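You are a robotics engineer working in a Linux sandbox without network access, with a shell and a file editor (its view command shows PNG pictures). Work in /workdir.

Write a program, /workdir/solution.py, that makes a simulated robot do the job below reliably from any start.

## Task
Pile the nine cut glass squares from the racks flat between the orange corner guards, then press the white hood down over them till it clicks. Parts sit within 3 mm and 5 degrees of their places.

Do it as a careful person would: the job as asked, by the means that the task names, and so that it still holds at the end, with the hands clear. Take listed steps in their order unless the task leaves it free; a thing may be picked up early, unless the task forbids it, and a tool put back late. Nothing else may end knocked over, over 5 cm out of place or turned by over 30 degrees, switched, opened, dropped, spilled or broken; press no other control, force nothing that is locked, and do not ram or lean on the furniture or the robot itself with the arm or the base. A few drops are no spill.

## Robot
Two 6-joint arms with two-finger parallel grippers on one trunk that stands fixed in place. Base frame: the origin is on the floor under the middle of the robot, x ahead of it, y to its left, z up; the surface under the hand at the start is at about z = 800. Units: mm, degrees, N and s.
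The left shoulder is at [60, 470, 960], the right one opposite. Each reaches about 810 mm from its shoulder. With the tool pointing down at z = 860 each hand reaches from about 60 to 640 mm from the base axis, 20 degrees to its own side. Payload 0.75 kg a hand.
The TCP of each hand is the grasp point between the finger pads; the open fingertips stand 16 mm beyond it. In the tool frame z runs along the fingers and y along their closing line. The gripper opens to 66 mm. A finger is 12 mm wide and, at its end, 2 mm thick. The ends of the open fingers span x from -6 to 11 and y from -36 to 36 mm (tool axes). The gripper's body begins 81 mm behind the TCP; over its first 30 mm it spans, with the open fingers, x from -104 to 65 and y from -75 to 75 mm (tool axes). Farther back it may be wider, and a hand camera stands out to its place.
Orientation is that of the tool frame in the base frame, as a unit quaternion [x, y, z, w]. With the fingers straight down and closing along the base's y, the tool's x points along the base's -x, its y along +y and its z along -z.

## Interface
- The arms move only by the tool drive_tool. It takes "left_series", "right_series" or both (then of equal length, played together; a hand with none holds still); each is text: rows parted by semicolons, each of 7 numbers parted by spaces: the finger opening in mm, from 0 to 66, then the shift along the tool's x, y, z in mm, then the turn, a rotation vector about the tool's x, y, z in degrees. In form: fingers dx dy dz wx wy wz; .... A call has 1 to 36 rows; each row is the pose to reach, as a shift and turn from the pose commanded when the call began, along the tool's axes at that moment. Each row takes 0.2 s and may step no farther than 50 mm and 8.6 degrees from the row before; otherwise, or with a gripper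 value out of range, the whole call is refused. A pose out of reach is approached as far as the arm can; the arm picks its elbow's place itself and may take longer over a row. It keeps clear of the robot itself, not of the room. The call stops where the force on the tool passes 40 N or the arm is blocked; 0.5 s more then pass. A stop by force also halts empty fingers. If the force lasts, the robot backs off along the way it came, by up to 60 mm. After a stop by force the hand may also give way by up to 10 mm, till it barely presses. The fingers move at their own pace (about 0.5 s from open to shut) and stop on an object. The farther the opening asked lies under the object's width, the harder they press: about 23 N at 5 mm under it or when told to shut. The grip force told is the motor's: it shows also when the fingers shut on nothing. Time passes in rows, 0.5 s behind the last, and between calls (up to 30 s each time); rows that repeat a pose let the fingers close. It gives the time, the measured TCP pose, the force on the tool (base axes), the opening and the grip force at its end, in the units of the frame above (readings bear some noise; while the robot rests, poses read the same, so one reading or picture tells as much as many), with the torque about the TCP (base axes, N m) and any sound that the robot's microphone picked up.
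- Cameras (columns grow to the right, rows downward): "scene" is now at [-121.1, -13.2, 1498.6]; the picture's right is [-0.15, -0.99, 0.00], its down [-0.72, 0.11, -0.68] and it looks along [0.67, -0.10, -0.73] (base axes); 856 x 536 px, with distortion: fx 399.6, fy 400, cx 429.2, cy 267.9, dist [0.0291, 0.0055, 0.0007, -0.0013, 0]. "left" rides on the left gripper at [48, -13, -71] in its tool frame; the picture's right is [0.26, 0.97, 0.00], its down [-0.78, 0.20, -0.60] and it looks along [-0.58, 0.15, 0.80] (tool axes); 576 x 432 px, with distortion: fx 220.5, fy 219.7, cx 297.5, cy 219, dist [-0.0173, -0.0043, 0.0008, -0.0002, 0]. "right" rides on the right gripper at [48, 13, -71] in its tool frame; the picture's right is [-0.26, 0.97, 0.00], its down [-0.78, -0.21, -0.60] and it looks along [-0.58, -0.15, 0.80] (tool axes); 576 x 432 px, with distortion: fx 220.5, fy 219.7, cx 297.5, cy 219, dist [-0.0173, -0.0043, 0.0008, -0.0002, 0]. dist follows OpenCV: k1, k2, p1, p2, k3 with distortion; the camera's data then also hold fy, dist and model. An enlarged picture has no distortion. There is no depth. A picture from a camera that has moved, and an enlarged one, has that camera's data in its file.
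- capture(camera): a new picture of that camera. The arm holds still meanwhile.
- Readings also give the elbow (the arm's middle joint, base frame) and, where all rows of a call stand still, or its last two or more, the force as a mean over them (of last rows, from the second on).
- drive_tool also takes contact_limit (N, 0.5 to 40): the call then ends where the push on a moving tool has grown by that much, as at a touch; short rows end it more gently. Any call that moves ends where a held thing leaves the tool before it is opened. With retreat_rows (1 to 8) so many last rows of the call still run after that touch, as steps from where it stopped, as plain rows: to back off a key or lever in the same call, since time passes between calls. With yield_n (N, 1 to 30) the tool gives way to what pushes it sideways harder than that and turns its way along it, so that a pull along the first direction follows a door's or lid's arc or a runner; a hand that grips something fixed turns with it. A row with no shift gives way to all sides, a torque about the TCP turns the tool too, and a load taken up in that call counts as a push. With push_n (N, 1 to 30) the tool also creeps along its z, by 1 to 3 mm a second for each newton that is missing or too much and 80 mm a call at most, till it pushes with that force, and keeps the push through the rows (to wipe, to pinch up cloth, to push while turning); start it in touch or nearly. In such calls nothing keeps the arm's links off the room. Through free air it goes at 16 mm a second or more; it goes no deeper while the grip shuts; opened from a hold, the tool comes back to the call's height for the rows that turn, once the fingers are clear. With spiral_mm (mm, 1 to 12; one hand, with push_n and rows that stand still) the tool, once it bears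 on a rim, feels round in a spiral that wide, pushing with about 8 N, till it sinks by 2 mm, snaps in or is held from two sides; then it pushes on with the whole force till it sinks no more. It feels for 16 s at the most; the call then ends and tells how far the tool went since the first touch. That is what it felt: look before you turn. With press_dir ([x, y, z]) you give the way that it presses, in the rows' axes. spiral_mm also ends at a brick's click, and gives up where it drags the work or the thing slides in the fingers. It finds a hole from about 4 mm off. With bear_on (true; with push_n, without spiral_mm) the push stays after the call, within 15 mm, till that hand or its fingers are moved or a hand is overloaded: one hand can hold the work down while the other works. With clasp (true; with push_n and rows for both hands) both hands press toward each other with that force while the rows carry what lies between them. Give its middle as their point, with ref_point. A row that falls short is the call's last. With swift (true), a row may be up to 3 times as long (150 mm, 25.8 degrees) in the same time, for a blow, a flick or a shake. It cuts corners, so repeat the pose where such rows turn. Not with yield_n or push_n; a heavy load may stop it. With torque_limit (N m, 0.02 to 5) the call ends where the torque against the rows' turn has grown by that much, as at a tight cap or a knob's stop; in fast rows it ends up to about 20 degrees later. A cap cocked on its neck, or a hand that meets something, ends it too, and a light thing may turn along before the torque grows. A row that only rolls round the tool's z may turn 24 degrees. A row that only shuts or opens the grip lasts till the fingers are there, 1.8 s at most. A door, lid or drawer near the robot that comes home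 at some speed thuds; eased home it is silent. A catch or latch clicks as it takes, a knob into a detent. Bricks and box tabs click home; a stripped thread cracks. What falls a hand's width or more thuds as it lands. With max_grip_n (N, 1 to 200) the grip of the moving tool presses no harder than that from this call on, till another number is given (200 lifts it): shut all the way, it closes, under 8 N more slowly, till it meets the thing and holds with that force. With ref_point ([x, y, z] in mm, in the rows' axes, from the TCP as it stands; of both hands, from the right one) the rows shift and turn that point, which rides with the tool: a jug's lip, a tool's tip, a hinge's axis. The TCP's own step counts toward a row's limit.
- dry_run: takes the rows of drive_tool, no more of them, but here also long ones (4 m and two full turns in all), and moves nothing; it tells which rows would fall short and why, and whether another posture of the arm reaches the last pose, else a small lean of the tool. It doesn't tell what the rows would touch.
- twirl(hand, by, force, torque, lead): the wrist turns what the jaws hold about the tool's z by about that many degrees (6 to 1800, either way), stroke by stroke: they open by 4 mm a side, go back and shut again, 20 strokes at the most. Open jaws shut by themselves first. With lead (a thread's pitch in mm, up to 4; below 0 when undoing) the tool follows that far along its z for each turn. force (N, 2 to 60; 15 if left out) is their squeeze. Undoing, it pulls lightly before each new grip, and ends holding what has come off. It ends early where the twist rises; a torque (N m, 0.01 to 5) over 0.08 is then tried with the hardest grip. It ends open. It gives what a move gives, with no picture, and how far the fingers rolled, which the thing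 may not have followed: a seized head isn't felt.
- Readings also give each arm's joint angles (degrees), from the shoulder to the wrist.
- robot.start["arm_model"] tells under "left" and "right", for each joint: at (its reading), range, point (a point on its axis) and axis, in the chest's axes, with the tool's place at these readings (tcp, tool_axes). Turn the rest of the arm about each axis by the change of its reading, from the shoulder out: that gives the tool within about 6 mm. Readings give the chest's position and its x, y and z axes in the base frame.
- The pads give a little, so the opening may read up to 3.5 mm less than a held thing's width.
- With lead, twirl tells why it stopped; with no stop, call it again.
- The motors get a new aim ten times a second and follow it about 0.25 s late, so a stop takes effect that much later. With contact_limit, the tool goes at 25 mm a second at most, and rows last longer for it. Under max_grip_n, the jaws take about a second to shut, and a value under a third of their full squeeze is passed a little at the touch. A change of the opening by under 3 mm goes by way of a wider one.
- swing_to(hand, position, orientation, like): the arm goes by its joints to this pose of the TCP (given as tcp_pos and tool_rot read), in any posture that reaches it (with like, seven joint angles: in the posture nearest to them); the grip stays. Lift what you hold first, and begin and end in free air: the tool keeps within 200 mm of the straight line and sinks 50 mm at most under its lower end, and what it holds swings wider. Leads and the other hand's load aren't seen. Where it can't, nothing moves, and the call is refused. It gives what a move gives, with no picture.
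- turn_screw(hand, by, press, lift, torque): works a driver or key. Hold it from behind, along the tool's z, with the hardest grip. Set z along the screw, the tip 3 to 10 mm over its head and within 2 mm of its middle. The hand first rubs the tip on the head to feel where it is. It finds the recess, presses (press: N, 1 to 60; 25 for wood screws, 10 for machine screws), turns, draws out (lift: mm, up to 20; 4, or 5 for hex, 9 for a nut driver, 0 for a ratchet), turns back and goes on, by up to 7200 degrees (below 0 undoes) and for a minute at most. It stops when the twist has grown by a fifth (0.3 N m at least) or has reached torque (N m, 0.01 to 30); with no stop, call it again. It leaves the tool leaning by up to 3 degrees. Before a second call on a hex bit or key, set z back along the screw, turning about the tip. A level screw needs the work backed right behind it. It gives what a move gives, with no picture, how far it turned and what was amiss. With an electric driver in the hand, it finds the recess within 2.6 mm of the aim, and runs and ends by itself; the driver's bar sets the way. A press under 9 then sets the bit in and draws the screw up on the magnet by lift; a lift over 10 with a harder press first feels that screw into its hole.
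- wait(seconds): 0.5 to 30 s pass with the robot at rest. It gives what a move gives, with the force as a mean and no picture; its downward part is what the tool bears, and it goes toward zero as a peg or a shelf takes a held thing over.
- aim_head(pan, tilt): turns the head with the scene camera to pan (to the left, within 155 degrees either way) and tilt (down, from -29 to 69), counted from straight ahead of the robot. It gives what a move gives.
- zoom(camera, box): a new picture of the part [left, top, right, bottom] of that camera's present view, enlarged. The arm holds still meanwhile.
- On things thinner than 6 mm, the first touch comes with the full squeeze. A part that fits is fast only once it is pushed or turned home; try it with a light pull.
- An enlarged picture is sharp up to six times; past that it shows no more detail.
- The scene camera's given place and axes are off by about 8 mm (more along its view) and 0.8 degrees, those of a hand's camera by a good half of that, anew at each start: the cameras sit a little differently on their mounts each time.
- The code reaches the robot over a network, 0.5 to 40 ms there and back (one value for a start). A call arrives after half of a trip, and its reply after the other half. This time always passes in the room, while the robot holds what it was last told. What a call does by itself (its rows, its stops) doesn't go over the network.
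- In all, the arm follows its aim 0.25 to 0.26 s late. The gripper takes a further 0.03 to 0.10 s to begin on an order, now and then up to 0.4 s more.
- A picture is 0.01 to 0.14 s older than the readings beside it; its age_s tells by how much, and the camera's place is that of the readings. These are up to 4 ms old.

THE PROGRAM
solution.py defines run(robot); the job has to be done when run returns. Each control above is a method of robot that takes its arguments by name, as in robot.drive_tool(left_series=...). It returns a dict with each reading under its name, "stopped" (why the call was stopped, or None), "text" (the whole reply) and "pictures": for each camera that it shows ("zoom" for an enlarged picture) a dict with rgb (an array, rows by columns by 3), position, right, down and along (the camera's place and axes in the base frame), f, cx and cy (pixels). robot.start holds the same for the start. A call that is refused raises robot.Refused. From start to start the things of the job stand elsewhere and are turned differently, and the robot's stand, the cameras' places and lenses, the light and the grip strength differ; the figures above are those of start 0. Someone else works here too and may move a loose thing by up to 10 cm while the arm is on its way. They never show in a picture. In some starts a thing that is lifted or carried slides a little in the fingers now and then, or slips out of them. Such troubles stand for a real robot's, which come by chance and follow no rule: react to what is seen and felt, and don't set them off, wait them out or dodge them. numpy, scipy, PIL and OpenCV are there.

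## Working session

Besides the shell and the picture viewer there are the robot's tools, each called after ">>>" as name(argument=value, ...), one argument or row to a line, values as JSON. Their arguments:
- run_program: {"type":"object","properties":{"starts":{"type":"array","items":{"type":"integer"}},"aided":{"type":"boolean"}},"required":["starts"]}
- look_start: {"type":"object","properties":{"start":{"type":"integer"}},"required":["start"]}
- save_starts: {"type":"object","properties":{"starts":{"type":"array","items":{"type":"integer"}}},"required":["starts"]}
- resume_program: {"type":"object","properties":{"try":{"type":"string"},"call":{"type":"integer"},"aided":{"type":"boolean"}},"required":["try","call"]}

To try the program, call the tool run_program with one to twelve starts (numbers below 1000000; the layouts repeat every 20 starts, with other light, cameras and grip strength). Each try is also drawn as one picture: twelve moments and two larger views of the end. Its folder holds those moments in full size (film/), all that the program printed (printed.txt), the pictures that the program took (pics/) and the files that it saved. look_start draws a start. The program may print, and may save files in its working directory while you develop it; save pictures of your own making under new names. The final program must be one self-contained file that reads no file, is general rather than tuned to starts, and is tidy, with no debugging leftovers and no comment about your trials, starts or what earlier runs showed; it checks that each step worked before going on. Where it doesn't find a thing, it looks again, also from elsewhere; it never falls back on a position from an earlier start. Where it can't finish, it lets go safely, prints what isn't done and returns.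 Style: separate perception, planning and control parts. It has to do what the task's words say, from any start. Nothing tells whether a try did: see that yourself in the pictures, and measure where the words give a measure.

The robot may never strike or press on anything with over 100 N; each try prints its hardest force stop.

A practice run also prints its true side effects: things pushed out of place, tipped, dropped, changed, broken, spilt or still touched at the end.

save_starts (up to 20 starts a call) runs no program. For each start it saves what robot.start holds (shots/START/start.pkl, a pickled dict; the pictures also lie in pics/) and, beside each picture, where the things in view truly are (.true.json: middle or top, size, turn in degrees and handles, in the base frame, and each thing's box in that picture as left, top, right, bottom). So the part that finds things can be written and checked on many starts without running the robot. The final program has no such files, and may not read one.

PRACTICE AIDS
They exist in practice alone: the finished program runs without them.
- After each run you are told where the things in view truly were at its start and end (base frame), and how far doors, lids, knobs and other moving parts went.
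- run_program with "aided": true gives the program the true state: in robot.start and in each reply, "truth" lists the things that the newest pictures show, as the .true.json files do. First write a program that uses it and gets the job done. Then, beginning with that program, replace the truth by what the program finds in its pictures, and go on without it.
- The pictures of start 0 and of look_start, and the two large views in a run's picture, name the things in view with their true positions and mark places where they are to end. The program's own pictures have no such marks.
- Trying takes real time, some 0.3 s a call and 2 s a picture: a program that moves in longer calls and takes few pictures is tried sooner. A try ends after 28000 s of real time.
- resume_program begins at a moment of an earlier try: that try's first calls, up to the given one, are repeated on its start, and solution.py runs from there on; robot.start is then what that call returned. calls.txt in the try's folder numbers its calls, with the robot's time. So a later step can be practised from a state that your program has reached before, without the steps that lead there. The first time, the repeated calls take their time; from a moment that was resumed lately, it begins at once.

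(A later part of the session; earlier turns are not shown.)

>>> run_program(
  starts=[810,811,812,813,814,815,816,817,818,819],
)

```text
start 810: the program ran to its end; ended at 647 s after 315 calls; force stops 0; side effects: none; picture: runs/054_start810/film.png
truly, at the start (base frame, mm): square packing base middle [386.0, -31.0, 858.0], turned 78.0 degrees; cut glass square middle [353.0, 154.0, 871.0], turned -92.0 degrees; cut glass square middle [389.0, 153.0, 871.0], turned -92.0 degrees; cut glass square middle [425.0, 151.0, 871.0], turned -92.0 degrees; cut glass square middle [461.0, 150.0, 871.0], turned -92.0 degrees; cut glass square middle [497.0, 148.0, 871.0], turned -92.0 degrees; cut glass square middle [533.0, 147.0, 871.0], turned -92.0 degrees; cut glass square middle [311.0, -244.0, 871.0], turned -92.0 degrees; cut glass square middle [347.0, -246.0, 871.0], turned -92.0 degrees; cut glass square middle [383.0, -247.0, 871.0], turned -92.0 degrees; white packing hood middle [520.0, -255.0, 855.0], turned 129.0 degrees; packing board middle [435.0, -49.0, 818.0], turned -92.0 degrees; top square of the stack middle [675.0, 216.0, 973.0], turned -89.0 degrees; stacked glass square middle [674.0, 217.0, 963.0], turned -90.0 degrees; stacked glass square middle [677.0, 215.0, 968.0], turned -90.0 degrees; stacked glass square middle [674.0, 214.0, 953.0], turned -89.0 degrees
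truly, at the end (base frame, mm): square packing base middle [387.0, -32.0, 858.0], turned 78.0 degrees; cut glass square middle [387.0, -33.0, 856.0], turned -102.0 degrees; cut glass square middle [387.0, -32.0, 861.0], turned -102.0 degrees; cut glass square middle [387.0, -33.0, 866.0], turned -102.0 degrees; cut glass square middle [387.0, -32.0, 871.0], turned -102.0 degrees; cut glass square middle [388.0, -32.0, 876.0], turned -102.0 degrees; cut glass square middle [388.0, -33.0, 896.0], turned -102.0 degrees; cut glass square middle [388.0, -31.0, 881.0], turned -12.0 degrees; cut glass square middle [387.0, -31.0, 886.0], turned -12.0 degrees; cut glass square middle [388.0, -31.0, 891.0], turned -12.0 degrees; white packing hood middle [387.0, -32.0, 888.0], turned 168.0 degrees; first square of the single glass strip middle [302.0, -447.0, 802.0], turned -91.0 degrees; single glass square middle [308.0, -617.0, 802.0], turned -83.0 degrees; second square of the single glass strip middle [411.0, -449.0, 802.0], turned -91.0 degrees; third square of the single glass strip middle [520.0, -451.0, 802.0], turned -91.0 degrees
Done: the panes lie flat between the guards and the hood has clicked home.

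start 811: the program ran to its end; ended at 644 s after 322 calls; force stops 0; side effects: none; picture: runs/054_start811/film.png
truly, at the start (base frame, mm): square packing base middle [357.0, 78.0, 858.0], turned -108.0 degrees; cut glass square middle [289.0, 262.0, 871.0], turned -90.0 degrees; cut glass square middle [325.0, 262.0, 871.0], turned -90.0 degrees; cut glass square middle [361.0, 262.0, 871.0], turned -90.0 degrees; cut glass square middle [397.0, 262.0, 871.0], turned -90.0 degrees; cut glass square middle [433.0, 262.0, 871.0], turned -90.0 degrees; cut glass square middle [469.0, 262.0, 871.0], turned -90.0 degrees; cut glass square middle [263.0, -138.0, 871.0], turned -90.0 degrees; cut glass square middle [299.0, -138.0, 871.0], turned -90.0 degrees; cut glass square middle [335.0, -138.0, 871.0], turned -90.0 degrees; white packing hood middle [456.0, -117.0, 855.0], turned 14.0 degrees; packing board middle [379.0, 62.0, 818.0], turned -90.0 degrees; top square of the stack middle [625.0, 315.0, 973.0], turned -89.0 degrees; stacked glass square middle [627.0, 315.0, 968.0], turned -90.0 degrees; stacked glass square middle [624.0, 317.0, 963.0], turned -90.0 degrees; stacked glass square middle [624.0, 316.0, 958.0], turned -90.0 degrees
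truly, at the end (base frame, mm): square packing base middle [359.0, 79.0, 858.0], turned -108.0 degrees; cut glass square middle [359.0, 77.0, 856.0], turned -108.0 degrees; cut glass square middle [358.0, 78.0, 861.0], turned -108.0 degrees; cut glass square middle [359.0, 78.0, 866.0], turned -108.0 degrees; cut glass square middle [358.0, 79.0, 871.0], turned -108.0 degrees; cut glass square middle [359.0, 79.0, 876.0], turned -108.0 degrees; cut glass square middle [359.0, 77.0, 881.0], turned -108.0 degrees; cut glass square middle [360.0, 79.0, 896.0], turned -18.0 degrees; white packing hood middle [359.0, 79.0, 888.0], turned 72.0 degrees; single glass square middle [258.0, -517.0, 802.0], turned -83.0 degrees; first square of the single glass strip middle [252.0, -347.0, 802.0], turned -91.0 degrees; second square of the single glass strip middle [361.0, -349.0, 802.0], turned -91.0 degrees; top square of the stack middle [625.0, 315.0, 973.0], turned -89.0 degrees; stacked glass square middle [624.0, 317.0, 963.0], turned -90.0 degrees; third square of the single glass strip middle [470.0, -351.0, 802.0], turned -91.0 degrees; stacked glass square middle [627.0, 315.0, 968.0], turned -90.0 degrees
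Setback: the board is not where it was.
Done: the panes lie flat between the guards and the hood has clicked home.

start 812: the program ran to its end; ended at 635 s after 315 calls; force stops 0; side effects: none; picture: runs/054_start812/film.png
truly, at the start (base frame, mm): square packing base middle [520.0, 118.0, 858.0], turned 157.0 degrees; cut glass square middle [383.0, 319.0, 871.0], turned -89.0 degrees; cut glass square middle [419.0, 320.0, 871.0], turned -89.0 degrees; cut glass square middle [455.0, 320.0, 871.0], turned -89.0 degrees; cut glass square middle [491.0, 320.0, 871.0], turned -89.0 degrees; cut glass square middle [527.0, 321.0, 871.0], turned -89.0 degrees; cut glass square middle [563.0, 321.0, 871.0], turned -89.0 degrees; cut glass square middle [361.0, -81.0, 871.0], turned -89.0 degrees; cut glass square middle [397.0, -81.0, 871.0], turned -89.0 degrees; cut glass square middle [433.0, -80.0, 871.0], turned -89.0 degrees; white packing hood middle [552.0, -74.0, 855.0], turned -89.0 degrees; top square of the stack middle [725.0, 365.0, 973.0], turned -89.0 degrees; stacked glass square middle [724.0, 367.0, 963.0], turned -90.0 degrees; stacked glass square middle [727.0, 365.0, 968.0], turned -90.0 degrees; stacked glass square middle [724.0, 366.0, 958.0], turned -90.0 degrees; packing board middle [475.0, 120.0, 818.0], turned -89.0 degrees
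truly, at the end (base frame, mm): square packing base middle [520.0, 117.0, 858.0], turned 157.0 degrees; cut glass square middle [521.0, 116.0, 856.0], turned -113.0 degrees; cut glass square middle [520.0, 116.0, 861.0], turned -113.0 degrees; cut glass square middle [521.0, 115.0, 866.0], turned -113.0 degrees; cut glass square middle [521.0, 116.0, 871.0], turned -113.0 degrees; cut glass square middle [521.0, 116.0, 876.0], turned -113.0 degrees; cut glass square middle [521.0, 118.0, 881.0], turned -113.0 degrees; cut glass square middle [521.0, 118.0, 886.0], turned -23.0 degrees; cut glass square middle [521.0, 115.0, 891.0], turned -23.0 degrees; cut glass square middle [522.0, 117.0, 896.0], turned -23.0 degrees; white packing hood middle [520.0, 117.0, 888.0], turned -112.0 degrees; single glass square middle [358.0, -467.0, 802.0], turned -83.0 degrees; first square of the single glass strip middle [352.0, -297.0, 802.0], turned -91.0 degrees; second square of the single glass strip middle [461.0, -299.0, 802.0], turned -91.0 degrees
Done: the panes lie flat between the guards and the hood has clicked home.

start 813: the program ran to its end; ended at 584 s after 301 calls; force stops 0; side effects: none; picture: runs/054_start813/film.png
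truly, at the start (base frame, mm): square packing base middle [327.0, 69.0, 858.0], turned -87.0 degrees; cut glass square middle [285.0, 241.0, 871.0], turned -89.0 degrees; cut glass square middle [321.0, 242.0, 871.0], turned -89.0 degrees; cut glass square middle [357.0, 242.0, 871.0], turned -89.0 degrees; cut glass square middle [393.0, 243.0, 871.0], turned -89.0 degrees; cut glass square middle [429.0, 244.0, 871.0], turned -89.0 degrees; cut glass square middle [465.0, 245.0, 871.0], turned -89.0 degrees; cut glass square middle [268.0, -160.0, 871.0], turned -89.0 degrees; cut glass square middle [304.0, -159.0, 871.0], turned -89.0 degrees; cut glass square middle [340.0, -158.0, 871.0], turned -89.0 degrees; white packing hood middle [453.0, -106.0, 855.0], turned 61.0 degrees; packing board middle [380.0, 43.0, 818.0], turned -89.0 degrees; top square of the stack middle [625.0, 315.0, 973.0], turned -89.0 degrees; stacked glass square middle [627.0, 315.0, 968.0], turned -90.0 degrees; stacked glass square middle [624.0, 317.0, 963.0], turned -90.0 degrees; stacked glass square middle [624.0, 316.0, 958.0], turned -90.0 degrees
truly, at the end (base frame, mm): square packing base middle [328.0, 68.0, 858.0], turned -87.0 degrees; cut glass square middle [327.0, 67.0, 856.0], turned -87.0 degrees; cut glass square middle [327.0, 68.0, 861.0], turned -87.0 degrees; cut glass square middle [327.0, 68.0, 866.0], turned -87.0 degrees; cut glass square middle [327.0, 69.0, 871.0], turned -87.0 degrees; cut glass square middle [327.0, 69.0, 876.0], turned -87.0 degrees; cut glass square middle [329.0, 69.0, 881.0], turned -87.0 degrees; white packing hood middle [328.0, 68.0, 888.0], turned 93.0 degrees; single glass square middle [258.0, -517.0, 802.0], turned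 -83.0 degrees; first square of the single glass strip middle [252.0, -347.0, 802.0], turned -91.0 degrees; second square of the single glass strip middle [361.0, -349.0, 802.0], turned -91.0 degrees; third square of the single glass strip middle [470.0, -351.0, 802.0], turned -91.0 degrees; top square of the stack middle [625.0, 315.0, 973.0], turned -89.0 degrees; stacked glass square middle [624.0, 317.0, 963.0], turned -90.0 degrees; stacked glass square middle [627.0, 315.0, 968.0], turned -90.0 degrees; stacked glass square middle [624.0, 316.0, 958.0], turned -90.0 degrees
Done: the panes lie flat between the guards and the hood has clicked home.

start 814: the program ran to its end; ended at 636 s after 313 calls; force stops 0; side effects: none; picture: runs/054_start814/film.png
truly, at the start (base frame, mm): square packing base middle [334.0, -49.0, 858.0], turned 90.0 degrees; cut glass square middle [298.0, 192.0, 871.0], turned -90.0 degrees; cut glass square middle [334.0, 192.0, 871.0], turned -90.0 degrees; cut glass square middle [370.0, 192.0, 871.0], turned -90.0 degrees; cut glass square middle [406.0, 191.0, 871.0], turned -90.0 degrees; cut glass square middle [442.0, 191.0, 871.0], turned -90.0 degrees; cut glass square middle [478.0, 191.0, 871.0], turned -90.0 degrees; cut glass square middle [270.0, -208.0, 871.0], turned -90.0 degrees; cut glass square middle [306.0, -208.0, 871.0], turned -90.0 degrees; cut glass square middle [342.0, -208.0, 871.0], turned -90.0 degrees; white packing hood middle [461.0, -204.0, 855.0], turned -90.0 degrees; packing board middle [387.0, -9.0, 818.0], turned -90.0 degrees; top square of the stack middle [625.0, 266.0, 973.0], turned -89.0 degrees; stacked glass square middle [624.0, 267.0, 963.0],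 turned -90.0 degrees; stacked glass square middle [627.0, 265.0, 968.0], turned -90.0 degrees; stacked glass square middle [624.0, 266.0, 958.0], turned -90.0 degrees
truly, at the end (base frame, mm): square packing base middle [334.0, -49.0, 858.0], turned 90.0 degrees; cut glass square middle [334.0, -50.0, 856.0], turned 180.0 degrees; cut glass square middle [335.0, -48.0, 861.0], turned 0.0 degrees; cut glass square middle [335.0, -49.0, 866.0], turned 179.0 degrees; cut glass square middle [334.0, -48.0, 871.0], turned 180.0 degrees; cut glass square middle [333.0, -49.0, 876.0], turned 180.0 degrees; cut glass square middle [334.0, -50.0, 881.0], turned -90.0 degrees; cut glass square middle [335.0, -49.0, 891.0], turned -90.0 degrees; cut glass square middle [336.0, -48.0, 896.0], turned -90.0 degrees; white packing hood middle [334.0, -49.0, 888.0], turned -90.0 degrees; single glass square middle [258.0, -567.0, 802.0], turned -83.0 degrees; first square of the single glass strip middle [252.0, -397.0, 802.0], turned -91.0 degrees; second square of the single glass strip middle [361.0, -399.0, 802.0], turned -91.0 degrees; third square of the single glass strip middle [470.0, -401.0, 802.0], turned -91.0 degrees
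Done: the panes lie flat between the guards and the hood has clicked home.

start 815: the program ran to its end; ended at 621 s after 309 calls; force stops 0; side effects: none; picture: runs/054_start815/film.png
truly, at the start (base frame, mm): square packing base middle [327.0, 96.0, 858.0], turned -18.0 degrees; cut glass square middle [281.0, 292.0, 871.0], turned -89.0 degrees; cut glass square middle [317.0, 293.0, 871.0], turned -89.0 degrees; cut glass square middle [352.0, 293.0, 871.0], turned -89.0 degrees; cut glass square middle [388.0, 294.0, 871.0], turned -89.0 degrees; cut glass square middle [424.0, 295.0, 871.0], turned -89.0 degrees; cut glass square middle [460.0, 296.0, 871.0], turned -89.0 degrees; cut glass square middle [263.0, -109.0, 871.0], turned -89.0 degrees; cut glass square middle [299.0, -108.0, 871.0], turned -89.0 degrees; cut glass square middle [335.0, -107.0, 871.0], turned -89.0 degrees; white packing hood middle [442.0, -125.0, 855.0], turned -12.0 degrees; packing board middle [375.0, 94.0, 818.0], turned -89.0 degrees; top square of the stack middle [625.0, 366.0, 973.0], turned -89.0 degrees; stacked glass square middle [627.0, 365.0, 968.0], turned -90.0 degrees; stacked glass square middle [624.0, 367.0, 963.0], turned -90.0 degrees; stacked glass square middle [624.0, 366.0, 958.0], turned -90.0 degrees
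truly, at the end (base frame, mm): square packing base middle [327.0, 96.0, 858.0], turned -18.0 degrees; cut glass square middle [328.0, 96.0, 856.0], turned -108.0 degrees; cut glass square middle [328.0, 96.0, 861.0], turned -108.0 degrees; cut glass square middle [328.0, 96.0, 866.0], turned -108.0 degrees; cut glass square middle [328.0, 96.0, 871.0], turned -108.0 degrees; cut glass square middle [328.0, 97.0, 876.0], turned -108.0 degrees; cut glass square middle [328.0, 97.0, 881.0], turned -108.0 degrees; cut glass square middle [328.0, 97.0, 896.0], turned -18.0 degrees; white packing hood middle [327.0, 96.0, 888.0], turned -18.0 degrees; single glass square middle [258.0, -467.0, 802.0], turned -83.0 degrees; top square of the stack middle [625.0, 366.0, 973.0], turned -89.0 degrees; stacked glass square middle [624.0, 367.0, 963.0], turned -90.0 degrees; stacked glass square middle [627.0, 365.0, 968.0], turned -90.0 degrees; stacked glass square middle [624.0, 366.0, 958.0], turned -90.0 degrees; stacked glass square middle [624.0, 364.0, 953.0], turned -89.0 degrees; stacked glass square middle [624.0, 365.0, 948.0], turned -89.0 degrees
Done: the panes lie flat between the guards and the hood has clicked home.

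start 816: the program ran to its end; ended at 651 s after 334 calls; force stops 0; side effects: none; picture: runs/054_start816/film.png
truly, at the start (base frame, mm): square packing base middle [463.0, 34.0, 858.0], turned -1.0 degrees; cut glass square middle [285.0, 180.0, 871.0], turned -90.0 degrees; cut glass square middle [321.0, 180.0, 871.0], turned -90.0 degrees; cut glass square middle [357.0, 180.0, 871.0], turned -90.0 degrees; cut glass square middle [393.0, 180.0, 871.0], turned -90.0 degrees; cut glass square middle [429.0, 180.0, 871.0], turned -90.0 degrees; cut glass square middle [465.0, 180.0, 871.0], turned -90.0 degrees; cut glass square middle [259.0, -220.0, 871.0], turned -90.0 degrees; cut glass square middle [295.0, -220.0, 871.0], turned -90.0 degrees; cut glass square middle [331.0, -220.0, 871.0], turned -90.0 degrees; white packing hood middle [452.0, -260.0, 855.0], turned -78.0 degrees; packing board middle [375.0, -20.0, 818.0], turned -90.0 degrees; top square of the stack middle [625.0, 266.0, 973.0], turned -89.0 degrees; stacked glass square middle [624.0, 267.0, 963.0], turned -90.0 degrees; stacked glass square middle [627.0, 265.0, 968.0], turned -90.0 degrees; stacked glass square middle [624.0, 266.0, 958.0], turned -90.0 degrees
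truly, at the end (base frame, mm): square packing base middle [464.0, 34.0, 858.0], turned -1.0 degrees; cut glass square middle [465.0, 33.0, 856.0], turned -91.0 degrees; cut glass square middle [464.0, 33.0, 861.0], turned -91.0 degrees; cut glass square middle [464.0, 33.0, 866.0], turned -91.0 degrees; cut glass square middle [464.0, 33.0, 871.0], turned -91.0 degrees; cut glass square middle [464.0, 34.0, 876.0], turned -91.0 degrees; cut glass square middle [465.0, 34.0, 881.0], turned -91.0 degrees; white packing hood middle [464.0, 34.0, 888.0], turned -91.0 degrees; single glass square middle [258.0, -567.0, 802.0], turned -83.0 degrees; first square of the single glass strip middle [252.0, -397.0, 802.0], turned -91.0 degrees; second square of the single glass strip middle [361.0, -399.0, 802.0], turned -91.0 degrees; third square of the single glass strip middle [470.0, -401.0, 802.0], turned -91.0 degrees; top square of the stack middle [625.0, 266.0, 973.0], turned -89.0 degrees
Done: the panes lie flat between the guards and the hood has clicked home.

start 817: the program ran to its end; ended at 621 s after 313 calls; force stops 0; side effects: none; picture: runs/054_start817/film.png
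truly, at the start (base frame, mm): square packing base middle [402.0, -7.0, 858.0], turned -133.0 degrees; cut glass square middle [275.0, 187.0, 871.0], turned -89.0 degrees; cut glass square middle [311.0, 188.0, 871.0], turned -89.0 degrees; cut glass square middle [347.0, 189.0, 871.0], turned -89.0 degrees; cut glass square middle [383.0, 189.0, 871.0], turned -89.0 degrees; cut glass square middle [419.0, 190.0, 871.0], turned -89.0 degrees; cut glass square middle [455.0, 191.0, 871.0], turned -89.0 degrees; cut glass square middle [257.0, -213.0, 871.0], turned -89.0 degrees; cut glass square middle [293.0, -213.0, 871.0], turned -89.0 degrees; cut glass square middle [329.0, -212.0, 871.0], turned -89.0 degrees; white packing hood middle [451.0, -235.0, 855.0], turned 42.0 degrees; packing board middle [369.0, -11.0, 818.0], turned -89.0 degrees; top square of the stack middle [625.0, 265.0, 973.0], turned -89.0 degrees; stacked glass square middle [624.0, 267.0, 963.0], turned -90.0 degrees; stacked glass square middle [627.0, 265.0, 968.0], turned -90.0 degrees; stacked glass square middle [624.0, 266.0, 958.0], turned -90.0 degrees
truly, at the end (base frame, mm): square packing base middle [403.0, -7.0, 858.0], turned -133.0 degrees; cut glass square middle [404.0, -8.0, 856.0], turned -133.0 degrees; cut glass square middle [404.0, -8.0, 861.0], turned -133.0 degrees; cut glass square middle [404.0, -8.0, 866.0], turned -133.0 degrees; cut glass square middle [404.0, -7.0, 871.0], turned -133.0 degrees; cut glass square middle [404.0, -7.0, 876.0], turned -133.0 degrees; cut glass square middle [404.0, -7.0, 881.0], turned -133.0 degrees; cut glass square middle [404.0, -7.0, 891.0], turned -43.0 degrees; cut glass square middle [404.0, -7.0, 896.0],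 turned -43.0 degrees; white packing hood middle [403.0, -7.0, 888.0], turned 47.0 degrees; single glass square middle [258.0, -567.0, 802.0], turned -83.0 degrees; first square of the single glass strip middle [252.0, -397.0, 802.0], turned -91.0 degrees; second square of the single glass strip middle [361.0, -399.0, 802.0], turned -91.0 degrees; third square of the single glass strip middle [470.0, -401.0, 802.0], turned -91.0 degrees; top square of the stack middle [625.0, 265.0, 973.0], turned -89.0 degrees; stacked glass square middle [624.0, 267.0, 963.0], turned -90.0 degrees
Done: the panes lie flat between the guards and the hood has clicked home.

start 818: the program ran to its end; ended at 708 s after 367 calls; force stops 0; side effects: none; picture: runs/054_start818/film.png
truly, at the start (base frame, mm): square packing base middle [577.0, -31.0, 858.0], turned -3.0 degrees; cut glass square middle [375.0, 119.0, 871.0], turned -90.0 degrees; cut glass square middle [411.0, 119.0, 871.0], turned -90.0 degrees; cut glass square middle [447.0, 119.0, 871.0], turned -90.0 degrees; cut glass square middle [483.0, 120.0, 871.0], turned -90.0 degrees; cut glass square middle [519.0, 120.0, 871.0], turned -90.0 degrees; cut glass square middle [555.0, 120.0, 871.0], turned -90.0 degrees; cut glass square middle [352.0, -281.0, 871.0], turned -90.0 degrees; cut glass square middle [388.0, -281.0, 871.0], turned -90.0 degrees; cut glass square middle [424.0, -281.0, 871.0], turned -90.0 degrees; white packing hood middle [556.0, -240.0, 855.0], turned -117.0 degrees; packing board middle [466.0, -80.0, 818.0], turned -90.0 degrees; first square of the single glass strip middle [352.0, -497.0, 802.0], turned -91.0 degrees
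truly, at the end (base frame, mm): square packing base middle [578.0, -30.0, 858.0], turned -3.0 degrees; cut glass square middle [577.0, -31.0, 871.0], turned -93.0 degrees; cut glass square middle [577.0, -30.0, 876.0], turned -93.0 degrees; cut glass square middle [579.0, -31.0, 881.0], turned -93.0 degrees; cut glass square middle [579.0, -31.0, 886.0], turned -93.0 degrees; cut glass square middle [579.0, -31.0, 891.0], turned -93.0 degrees; cut glass square middle [580.0, -30.0, 896.0], turned -93.0 degrees; cut glass square middle [579.0, -30.0, 856.0], turned -93.0 degrees; cut glass square middle [579.0, -30.0, 861.0], turned -93.0 degrees; cut glass square middle [579.0, -29.0, 866.0], turned -93.0 degrees; white packing hood middle [578.0, -30.0, 888.0], turned -93.0 degrees; first square of the single glass strip middle [352.0, -497.0, 802.0], turned -91.0 degrees; single glass square middle [358.0, -667.0, 802.0], turned -83.0 degrees; second square of the single glass strip middle [461.0, -499.0, 802.0], turned -91.0 degrees; third square of the single glass strip middle [570.0, -501.0, 802.0], turned -91.0 degrees
Done: the panes lie flat between the guards and the hood has clicked home.

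start 819: the program ran to its end; ended at 619 s after 312 calls; force stops 0; side effects: none; picture: runs/054_start819/film.png
truly, at the start (base frame, mm): square packing base middle [466.0, -36.0, 858.0], turned 16.0 degrees; cut glass square middle [330.0, 162.0, 871.0], turned -90.0 degrees; cut glass square middle [366.0, 162.0, 871.0], turned -90.0 degrees; cut glass square middle [402.0, 162.0, 871.0], turned -90.0 degrees; cut glass square middle [438.0, 162.0, 871.0], turned -90.0 degrees; cut glass square middle [474.0, 163.0, 871.0], turned -90.0 degrees; cut glass square middle [510.0, 163.0, 871.0], turned -90.0 degrees; cut glass square middle [307.0, -239.0, 871.0], turned -90.0 degrees; cut glass square middle [343.0, -238.0, 871.0], turned -90.0 degrees; cut glass square middle [379.0, -238.0, 871.0], turned -90.0 degrees; white packing hood middle [515.0, -251.0, 854.0], turned 88.0 degrees; packing board middle [421.0, -38.0, 818.0], turned -90.0 degrees; first square of the single glass strip middle [302.0, -447.0, 802.0], turned -91.0 degrees; second square of the single glass strip middle [411.0, -449.0, 802.0], turned -91.0 degrees; leaflet middle [748.0, -145.0, 933.0], turned -84.0 degrees
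truly, at the end (base frame, mm): square packing base middle [467.0, -36.0, 858.0], turned 16.0 degrees; cut glass square middle [467.0, -35.0, 871.0], turned -74.0 degrees; cut glass square middle [466.0, -36.0, 876.0], turned -74.0 degrees; cut glass square middle [468.0, -34.0, 881.0], turned -74.0 degrees; cut glass square middle [467.0, -37.0, 886.0], turned 16.0 degrees; cut glass square middle [468.0, -37.0, 891.0], turned 16.0 degrees; cut glass square middle [468.0, -37.0, 896.0], turned 16.0 degrees; cut glass square middle [468.0, -36.0, 856.0], turned -74.0 degrees; cut glass square middle [467.0, -37.0, 861.0], turned -74.0 degrees; cut glass square middle [466.0, -35.0, 866.0], turned -74.0 degrees; white packing hood middle [467.0, -36.0, 888.0], turned 106.0 degrees; first square of the single glass strip middle [302.0, -447.0, 802.0], turned -91.0 degrees; single glass square middle [308.0, -617.0, 802.0], turned -83.0 degrees; second square of the single glass strip middle [411.0, -449.0, 802.0], turned -91.0 degrees; third square of the single glass strip middle [520.0, -451.0, 802.0], turned -91.0 degrees
Done: the panes lie flat between the guards and the hood has clicked home.
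```

View /workdir/runs/054_start813/film.png

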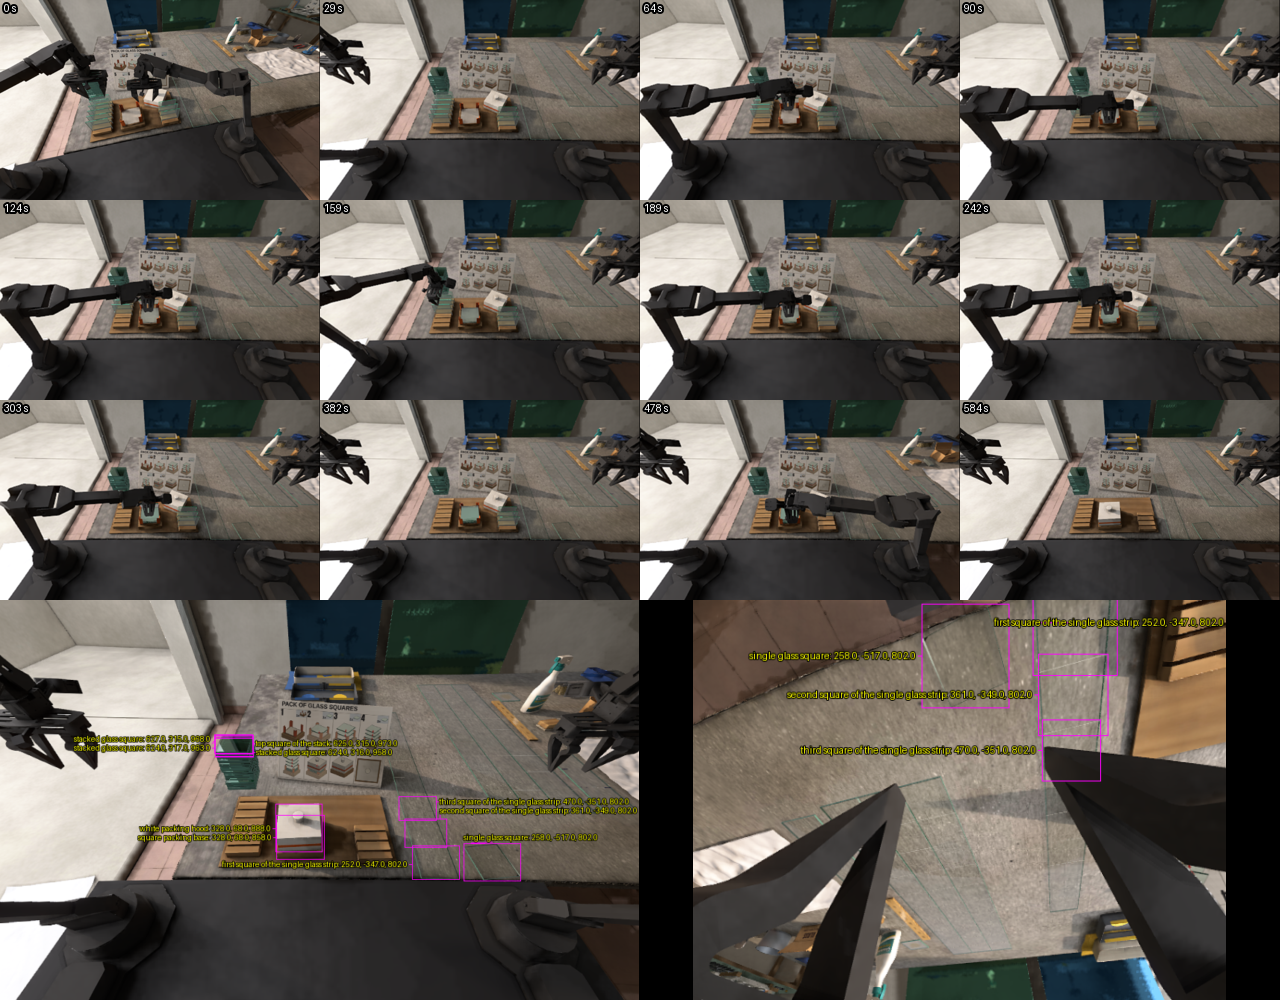

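View /workdir/runs/054_start816/film.png

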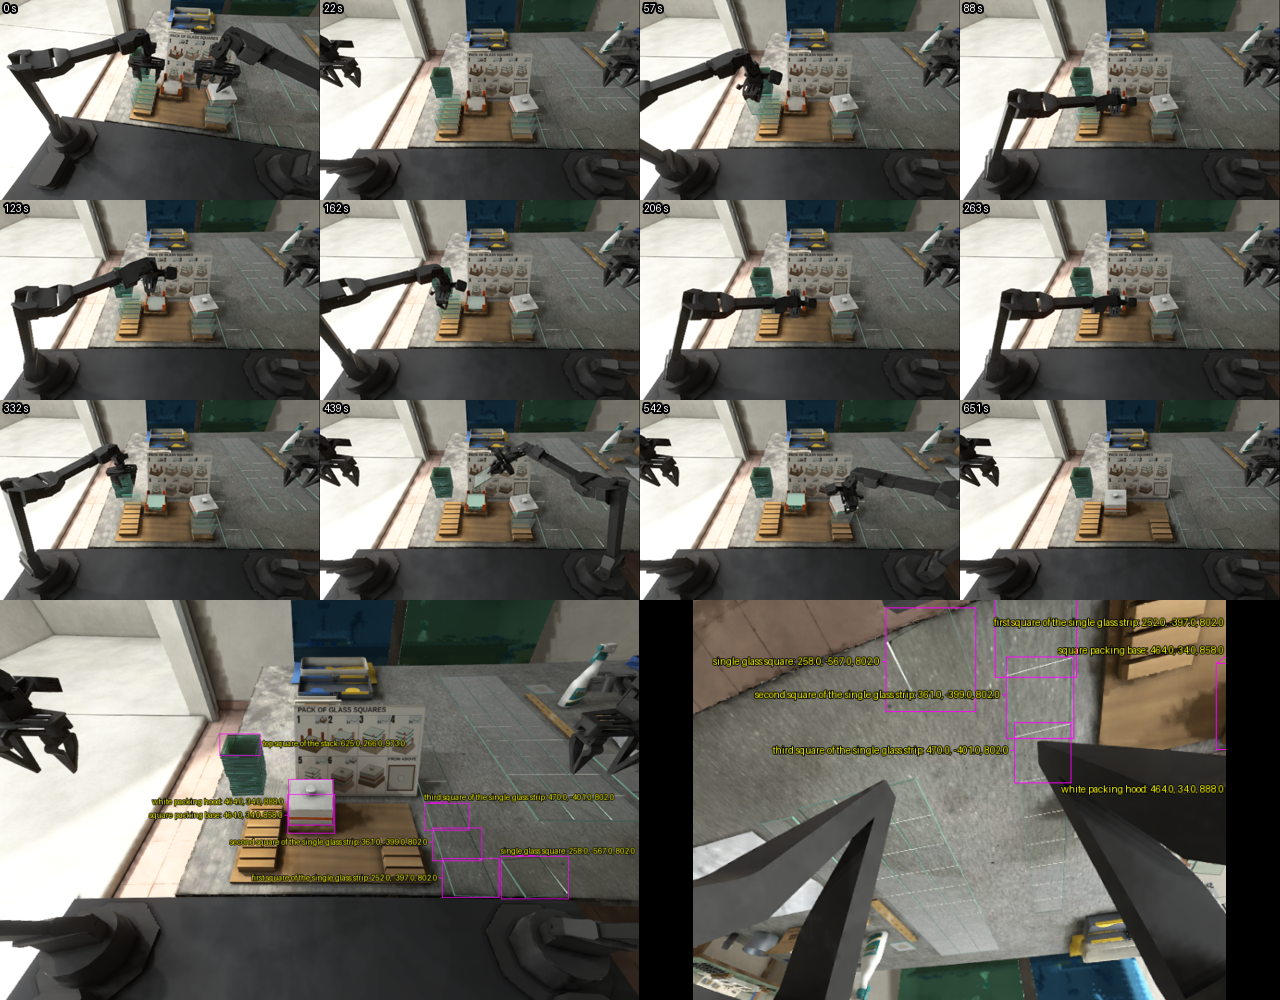

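```bash
cd /workdir && for s in 810 811 812 813 814 815 816 817 818 819; do echo "== $s"; cat runs/054_start$s/printed.txt; done; ls runs/054_start811; ls runs/054_start811/pics | head -150 | tr '\n' ' '; echo; head -20 runs/054_start811/calls.txt | cut -c1-200
```

```text
== 810
Done: the panes lie flat between the guards and the hood has clicked home.
== 811
Setback: the board is not where it was.
Done: the panes lie flat between the guards and the hood has clicked home.
== 812
Done: the panes lie flat between the guards and the hood has clicked home.
== 813
Done: the panes lie flat between the guards and the hood has clicked home.
== 814
Done: the panes lie flat between the guards and the hood has clicked home.
== 815
Done: the panes lie flat between the guards and the hood has clicked home.
== 816
Done: the panes lie flat between the guards and the hood has clicked home.
== 817
Done: the panes lie flat between the guards and the hood has clicked home.
== 818
Done: the panes lie flat between the guards and the hood has clicked home.
== 819
Done: the panes lie flat between the guards and the hood has clicked home.
calls.txt
film
film.png
pics
printed.txt
solution.py
000_left.json 000_left.png 000_right.json 000_right.png 000_scene.json 000_scene.png 003_left.json 003_left.png 005_left.json 005_left.png 009_right.json 009_right.png 011_right.json 011_right.png 014_scene.json 014_scene.png 015_zoom.json 015_zoom.png 016_zoom.json 016_zoom.png 017_zoom.json 017_zoom.png 021_left.json 021_left.png 023_left.json 023_left.png 031_left.json 031_left.png 033_left.json 033_left.png 037_left.json 037_left.png 038_zoom.json 038_zoom.png 043_left.json 043_left.png 051_left.json 051_left.png 060_zoom.json 060_zoom.png 061_zoom.json 061_zoom.png 064_left.json 064_left.png 068_left.json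 068_left.png 071_left.json 071_left.png 075_left.json 075_left.png 076_zoom.json 076_zoom.png 079_left.json 079_left.png 087_left.json 087_left.png 095_zoom.json 095_zoom.png 096_zoom.json 096_zoom.png 099_left.json 099_left.png 103_left.json 103_left.png 105_left.json 105_left.png 109_left.json 109_left.png 110_zoom.json 110_zoom.png 114_left.json 114_left.png 121_left.json 121_left.png 129_zoom.json 129_zoom.png 130_zoom.json 130_zoom.png 133_left.json 133_left.png 135_left.json 135_left.png 139_left.json 139_left.png 141_left.json 141_left.png 145_left.json 145_left.png 146_zoom.json 146_zoom.png 149_left.json 149_left.png 155_left.json 155_left.png 165_zoom.json 165_zoom.png 166_zoom.json 166_zoom.png 169_left.json 169_left.png 173_left.json 173_left.png 175_left.json 175_left.png 179_left.json 179_left.png 180_zoom.json 180_zoom.png 183_left.json 183_left.png 188_left.json 188_left.png 196_zoom.json 196_zoom.png 197_zoom.json 197_zoom.png 200_left.json 200_left.png 204_left.json 204_left.png 206_left.json 206_left.png 209_left.json 209_left.png 210_zoom.json 210_zoom.png 214_left.json 214_left.png 218_left.json 218_left.png 228_zoom.json 228_zoom.png 229_zoom.json 229_zoom.png 233_right.json 233_right.png 235_right.json 235_right.png 239_right.json 239_right.png 241_right.json 241_right.png 244_right.json 244_right.png 245_zoom.json 245_zoom.png 249_right.json 249_right.png 253_right.json 253_right.png 
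1 1.9 s swing_to
2 2.8 s drive_tool
3 2.8 s capture
4 3.8 s drive_tool
5 3.8 s capture
6 11.3 s swing_to
7 12.7 s drive_tool
8 12.7 s capture
9 14.1 s drive_tool
10 14.1 s capture
11 20.4 s aim_head
12 20.5 s capture
13 20.6 s zoom
14 23.9 s zoom
15 27.7 s zoom
16 41.4 s drive_tool
17 41.4 s capture
18 44.9 s drive_tool
19 44.9 s capture
20 46.1 s drive_tool
```

```bash
cd /workdir && for s in 811 813 814 815 816 817; do echo "== $s"; ls runs/054_start$s/pics/*.png | xargs -n1 basename | tail -32 | tr '\n' ' '; echo; done; echo; ls runs/054_start811/pics/*.png | xargs -n1 basename | tr '\n' ' '; echo; grep -n "not where it was" -B25 -A10 solution.py | sed -n 1,120p
```

```text
== 811
273_right.png 274_zoom.png 280_right.png 283_right.png 291_zoom.png 292_zoom.png 294_right.png 296_right.png 300_scene.png 301_zoom.png 302_zoom.png 303_zoom.png 304_zoom.png 305_zoom.png 307_right.png 309_right.png 313_right.png 316_right.png 319_right.png 320_zoom.png 323_right.png 326_right.png 336_zoom.png 337_zoom.png 339_right.png 340_zoom.png 342_right.png 344_right.png 349_right.png 351_zoom.png 353_right.png 364_zoom.png 
== 813
242_right.png 243_zoom.png 246_right.png 250_right.png 258_zoom.png 259_zoom.png 261_right.png 265_right.png 267_right.png 271_right.png 272_zoom.png 275_right.png 278_right.png 286_zoom.png 287_zoom.png 289_right.png 293_right.png 295_right.png 298_right.png 299_zoom.png 303_right.png 306_right.png 316_zoom.png 317_zoom.png 319_right.png 320_zoom.png 322_right.png 324_right.png 328_right.png 331_zoom.png 334_right.png 342_zoom.png 
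== 814
254_zoom.png 257_right.png 261_right.png 269_zoom.png 270_zoom.png 272_right.png 276_right.png 278_right.png 281_right.png 282_zoom.png 286_right.png 289_right.png 296_zoom.png 297_zoom.png 300_right.png 304_right.png 306_right.png 309_right.png 310_zoom.png 316_right.png 319_right.png 322_right.png 329_zoom.png 330_zoom.png 334_right.png 335_zoom.png 337_right.png 339_right.png 343_right.png 345_zoom.png 348_right.png 357_zoom.png 
== 815
242_right.png 243_zoom.png 247_right.png 251_right.png 259_zoom.png 260_zoom.png 262_right.png 266_right.png 268_right.png 272_right.png 273_zoom.png 277_right.png 280_right.png 288_zoom.png 289_zoom.png 292_right.png 298_right.png 300_right.png 303_right.png 304_zoom.png 309_right.png 313_right.png 322_zoom.png 323_zoom.png 326_right.png 327_zoom.png 329_right.png 331_right.png 336_right.png 338_zoom.png 341_right.png 350_zoom.png 
== 816
263_right.png 264_zoom.png 272_right.png 276_right.png 284_zoom.png 285_zoom.png 287_right.png 295_right.png 297_right.png 300_right.png 301_zoom.png 305_right.png 309_right.png 316_zoom.png 317_zoom.png 320_right.png 324_right.png 326_right.png 329_right.png 330_zoom.png 335_right.png 339_right.png 348_zoom.png 349_zoom.png 351_right.png 352_zoom.png 355_right.png 357_right.png 362_right.png 364_zoom.png 369_right.png 378_zoom.png 
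== 817
250_right.png 251_zoom.png 259_right.png 263_right.png 271_zoom.png 272_zoom.png 274_right.png 278_right.png 280_right.png 283_right.png 284_zoom.png 288_right.png 291_right.png 298_zoom.png 299_zoom.png 302_right.png 306_right.png 308_right.png 311_right.png 312_zoom.png 316_right.png 320_right.png 329_zoom.png 330_zoom.png 334_right.png 335_zoom.png 337_right.png 339_right.png 343_right.png 345_zoom.png 348_right.png 357_zoom.png 

000_left.png 000_right.png 000_scene.png 003_left.png 005_left.png 009_right.png 011_right.png 014_scene.png 015_zoom.png 016_zoom.png 017_zoom.png 021_left.png 023_left.png 031_left.png 033_left.png 037_left.png 038_zoom.png 043_left.png 051_left.png 060_zoom.png 061_zoom.png 064_left.png 068_left.png 071_left.png 075_left.png 076_zoom.png 079_left.png 087_left.png 095_zoom.png 096_zoom.png 099_left.png 103_left.png 105_left.png 109_left.png 110_zoom.png 114_left.png 121_left.png 129_zoom.png 130_zoom.png 133_left.png 135_left.png 139_left.png 141_left.png 145_left.png 146_zoom.png 149_left.png 155_left.png 165_zoom.png 166_zoom.png 169_left.png 173_left.png 175_left.png 179_left.png 180_zoom.png 183_left.png 188_left.png 196_zoom.png 197_zoom.png 200_left.png 204_left.png 206_left.png 209_left.png 210_zoom.png 214_left.png 218_left.png 228_zoom.png 229_zoom.png 233_right.png 235_right.png 239_right.png 241_right.png 244_right.png 245_zoom.png 249_right.png 253_right.png 261_zoom.png 262_zoom.png 264_right.png 268_right.png 270_right.png 273_right.png 274_zoom.png 280_right.png 283_right.png 291_zoom.png 292_zoom.png 294_right.png 296_right.png 300_scene.png 301_zoom.png 302_zoom.png 303_zoom.png 304_zoom.png 305_zoom.png 307_right.png 309_right.png 313_right.png 316_right.png 319_right.png 320_zoom.png 323_right.png 326_right.png 336_zoom.png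 337_zoom.png 339_right.png 340_zoom.png 342_right.png 344_right.png 349_right.png 351_zoom.png 353_right.png 364_zoom.png 
1365-            self.locate("hood", hood_model(), about, (110, 130), (5, 5), quarter)
1366-
1367-    def take_stock(self):
1368-        """A pane that has left the fingers is on the pile if that has grown; if not, it is sought in its slot again."""
1369-        room = self.room
1370-        if room.piled + len(room.slots) < PANE_COUNT:
1371-            if self.pile_is_flat(room.piled + 1):
1372-                room.piled += 1
1373-            else:
1374-                room.restock(self.pick.slot)
1375-
1376-    def look(self, name, model, enlarged=None):
1377-        """Sight a thing with the hand's camera; if it does not show, once more from a little aside."""
1378-        arm = self.arm
1379-        for again in (False, True):
1380-            if again:
1381-                arm.through([shift(z=10) @ arm.pose @ shift(0, 0, -15) @ turn("z", 8)], arm.GENTLE)
1382-            picture = arm.camera.capture()
1383-            if arm.load and not again:
1384-                self.check_load(picture)
1385-            if enlarged is not None:
1386-                picture = arm.camera.zoom(enlarged)
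1387-            fit = arm.camera.sight(self.unobstructed(picture), name, model)
1388-            if fit.clear:
1389-                return fit
1390:        raise Trouble(f"the {name} is not where it was")
1391-
1392-    def unobstructed(self, picture):
1393-        arm = self.arm
1394-        return arm.camera.hide(picture, arm.opening, [arm.load.body.moved(arm.load.held)] if arm.load else [])
1395-
1396-    def look_at_base(self):
1397-        self.look("base", base_model(self.room.piled), outline(self.room.base, GUARD_OUTER + 8, GUARD_TOP))
1398-
1399-    def check_load(self, picture, upset=0):
1400-        """See how the load lies between the fingers now; upset adds to the doubt about it.
1401-
1402-        Sheen may bleach half of a pane's green edge. A pane that is bent aside springs back flat between the pads.
1403-        """
1404-        arm, load, is_pane = self.arm, self.arm.load, self.room.hood_is != "carried"
1405-        if is_pane:
1406-            model, doubts = pane_model(load.held, arm.opening), [doubt + upset for doubt in PANE_GRIP]
1407-        else:
1408-            picture, model, doubts = arm.camera.hide(picture, arm.opening), hood_model(), HOOD_GRIP
1409-        fit, slid = arm.camera.follow_load(picture, model, load.gripped, doubts)
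1410-        if arm.opening < 1.5 or not (fit.support > 0.48 if is_pane else fit.clear):
1411-            raise Trouble("the load does not show between the fingers")
1412-        load.held = fit.pose
1413-        if slid or np.any(upset):
1414-            load.gripped = along_pads(fit.pose @ inverse(load.gripped)) @ load.gripped if is_pane else fit.pose
1415-
1416-    def bring(self, goal, corners, tolerance):
1417-        """Bring these corners of the load over the guards. goal() is asked anew, for the load may slide meanwhile."""
1418-        arm = self.arm
1419-        for _ in range(4):
1420-            arm.settle(goal(), apply(arm.load.held, corners), tolerance)
1421-            picture = arm.camera.capture()
1422-            self.check_load(picture)
1423-            if arm.camera.sight(self.unobstructed(picture), "base", base_model(self.room.piled)).contrary:
1424:                raise Trouble("the base is not where it was")
1425-            if arm.miss(goal(), apply(arm.load.held, corners)) < tolerance + 0.8:
1426-                return
1427-        raise Trouble("the load cannot be brought in line with the guards")
1428-
1429-    def pile_is_flat(self, count):
1430-        """Whether the pile's top is as high as so many panes make it, and has no corner up on a guard."""
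1431-        picture = self.base_overview()
1432-        self.belief.loosen("base", adrift(1.5, 0.7))
1433-        guards = self.scene.sight(picture, "base", base_model(count))
1434-        if guards.contrary:
1435:            raise Trouble("the base is not where it was")
1436-        model = pile_model(count, inverse(guards.pose)[:3, 3])
1437-        doubts = [spread(0.8, 0.8, 3, lean, lean, 0.7) for lean in (0.4, 2.5)]
1438-        top = max((Search(picture, model, guards.pose, doubt).best(3) for doubt in doubts), key=lambda fit: fit.support)
1439-        middle, lean = top.step[2], np.radians(np.abs(top.step[3:5]).sum())
1440-        return (guards.clear and top.support > 0.68 and top.found.min() > 12
1441-                and -2.3 < middle < 3.2 and middle + lean * PANE_SIDE / 2 < 5)
1442-
1443-    def hood_sits(self):
1444-        """Whether the hood is down over the guards."""
1445-        seat = self.room.base @ shift(z=PLINTH_TOP)
--
1587-        arm.through(out, arm.SLOW / 2, False)
1588-        arm.through([up], arm.FAST)
1589-
1590-    def reseat_pane(self):
1591-        """Ease the last pane off the near guards, where the finger may have left it."""
1592-        arm = self.arm
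1593-        above, behind, *way = self.lay.reseating(self.room.base, self.released, pile_top(self.room.piled - 1))
1594-        self.travel(above)
1595-        self.look_at_base()
1596-        arm.through([behind], arm.GENTLE)
1597-        arm.settle(behind, [(0, 0, FINGER_TIP)], 1.0)
1598-        self.ease_down(way, arm.SLOW / 2)
1599-        self.park()
1600-
1601-    def check_pile(self):
1602-        room = self.room
1603-        if room.piled and not self.pile_is_flat(room.piled):
1604-            self.park()
1605-            if self.released is not None and self.setbacks < 3 and not self.pile_is_flat(room.piled):
1606-                self.reseat_pane()
1607-            if not self.pile_is_flat(room.piled):
1608-                raise Trouble("the last pane does not lie flat")
1609-        if room.piled > self.flat:
1610-            self.flat, self.setbacks = room.piled, 0
1611-        if self.scene.sight(self.overview(outline(room.hood, HOOD_HALF + 15, KNOB_TOP)), "hood", hood_model()).contrary:
1612:            raise Trouble("the hood is not where it was")
1613-        return self.take_pane if room.slots else self.take_hood
1614-
1615-    # ---- The hood ------------------------------------------------------------
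1616-
1617-    @property
1618-    def clicked(self):
1619-        """Whether the hood's catch was heard to take, and has not popped open since."""
1620-        return self.arm.heard.rfind("snap") > self.arm.heard.rfind("pop")
1621-
1622-    def clasp_knob(self, hood):
--
1646-            self.travel(cover.setting(room.base)[0])
```

```bash
cd /workdir && python3 - <<'E'
import cv2, numpy as np
R='runs/054_start%d/pics/%s.png'
def tile(s,n):
    im=cv2.imread(R%(s,n)); h,w=im.shape[:2]; k=min(420/w,330/h)
    im=cv2.resize(im,(int(w*k),int(h*k)),interpolation=cv2.INTER_AREA)
    t=np.zeros((330,420,3),np.uint8); t[:im.shape[0],:im.shape[1]]=im
    cv2.putText(t,f'{s} {n}',(5,18),0,0.6,(0,255,255),2); return t
a=[(811,'336_zoom'),(813,'316_zoom'),(814,'329_zoom'),(815,'322_zoom'),(816,'348_zoom'),(817,'329_zoom')]
cv2.imwrite('pics/piles054.png',np.vstack([np.hstack([tile(*x) for x in a[i:i+3]]) for i in (0,3)]))
b=[(811,'294_right'),(811,'296_right'),(811,'300_scene'),(811,'307_right'),(811,'309_right'),(811,'313_right')]
cv2.imwrite('pics/setback811.png',np.vstack([np.hstack([tile(*x) for x in b[i:i+3]]) for i in (0,3)]))
E
```

```text
(no output)
```

View /workdir/pics/piles054.png

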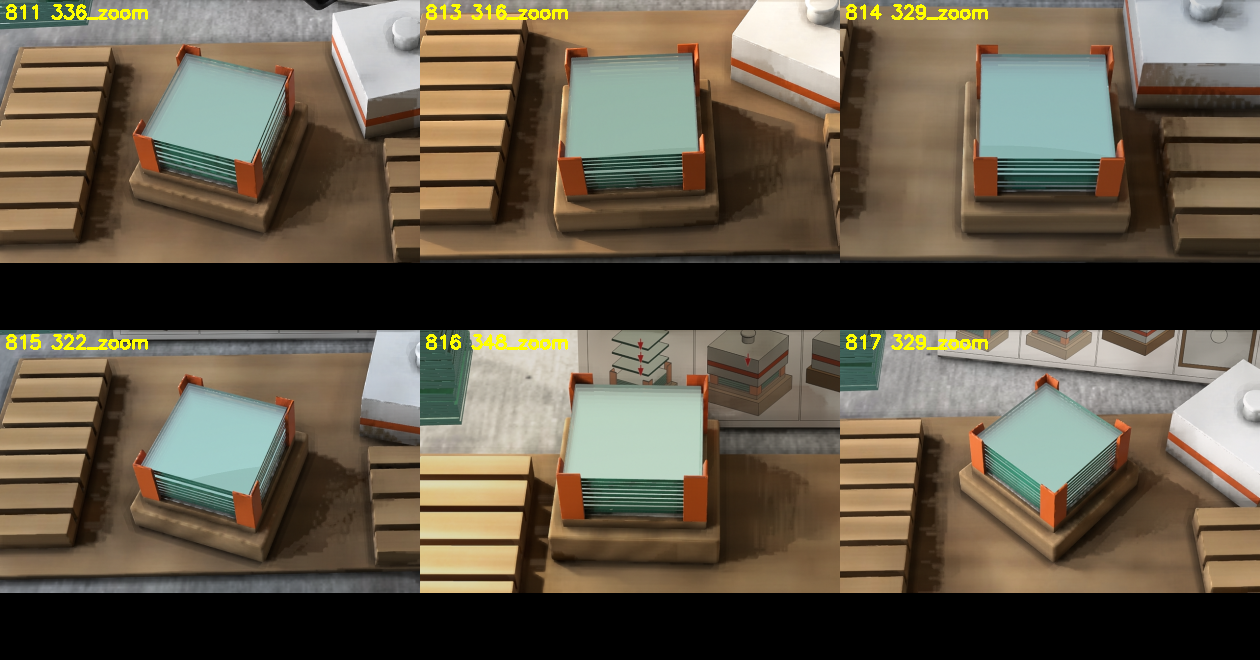

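View /workdir/pics/setback811.png

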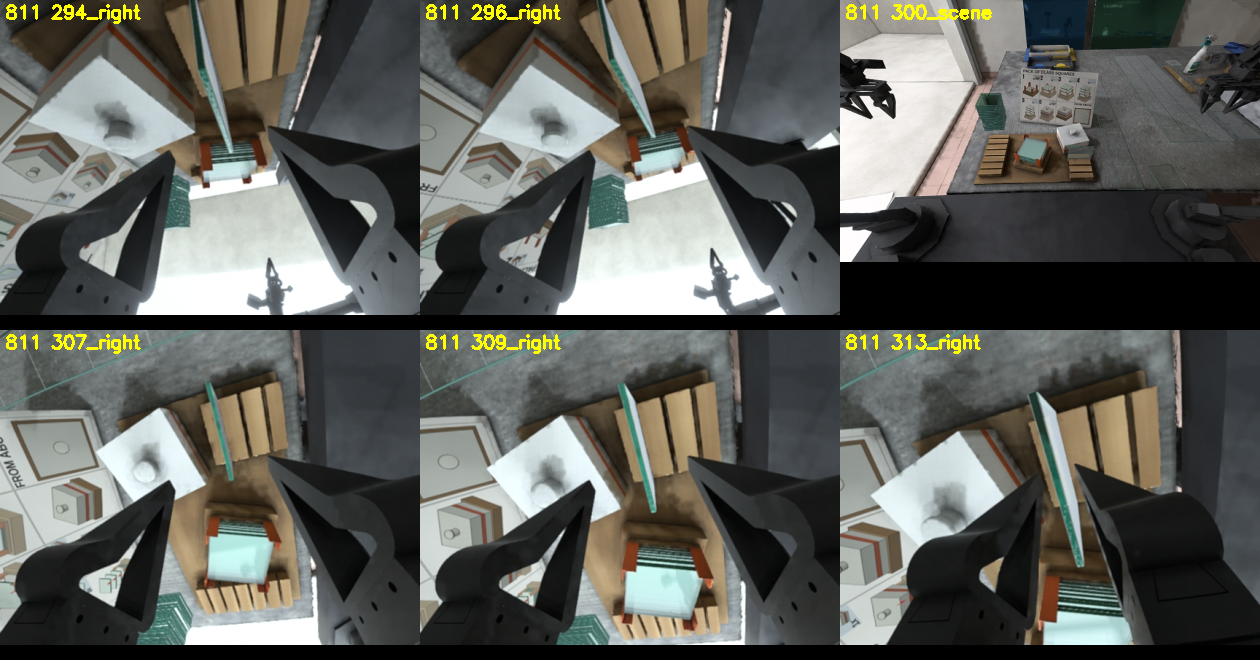

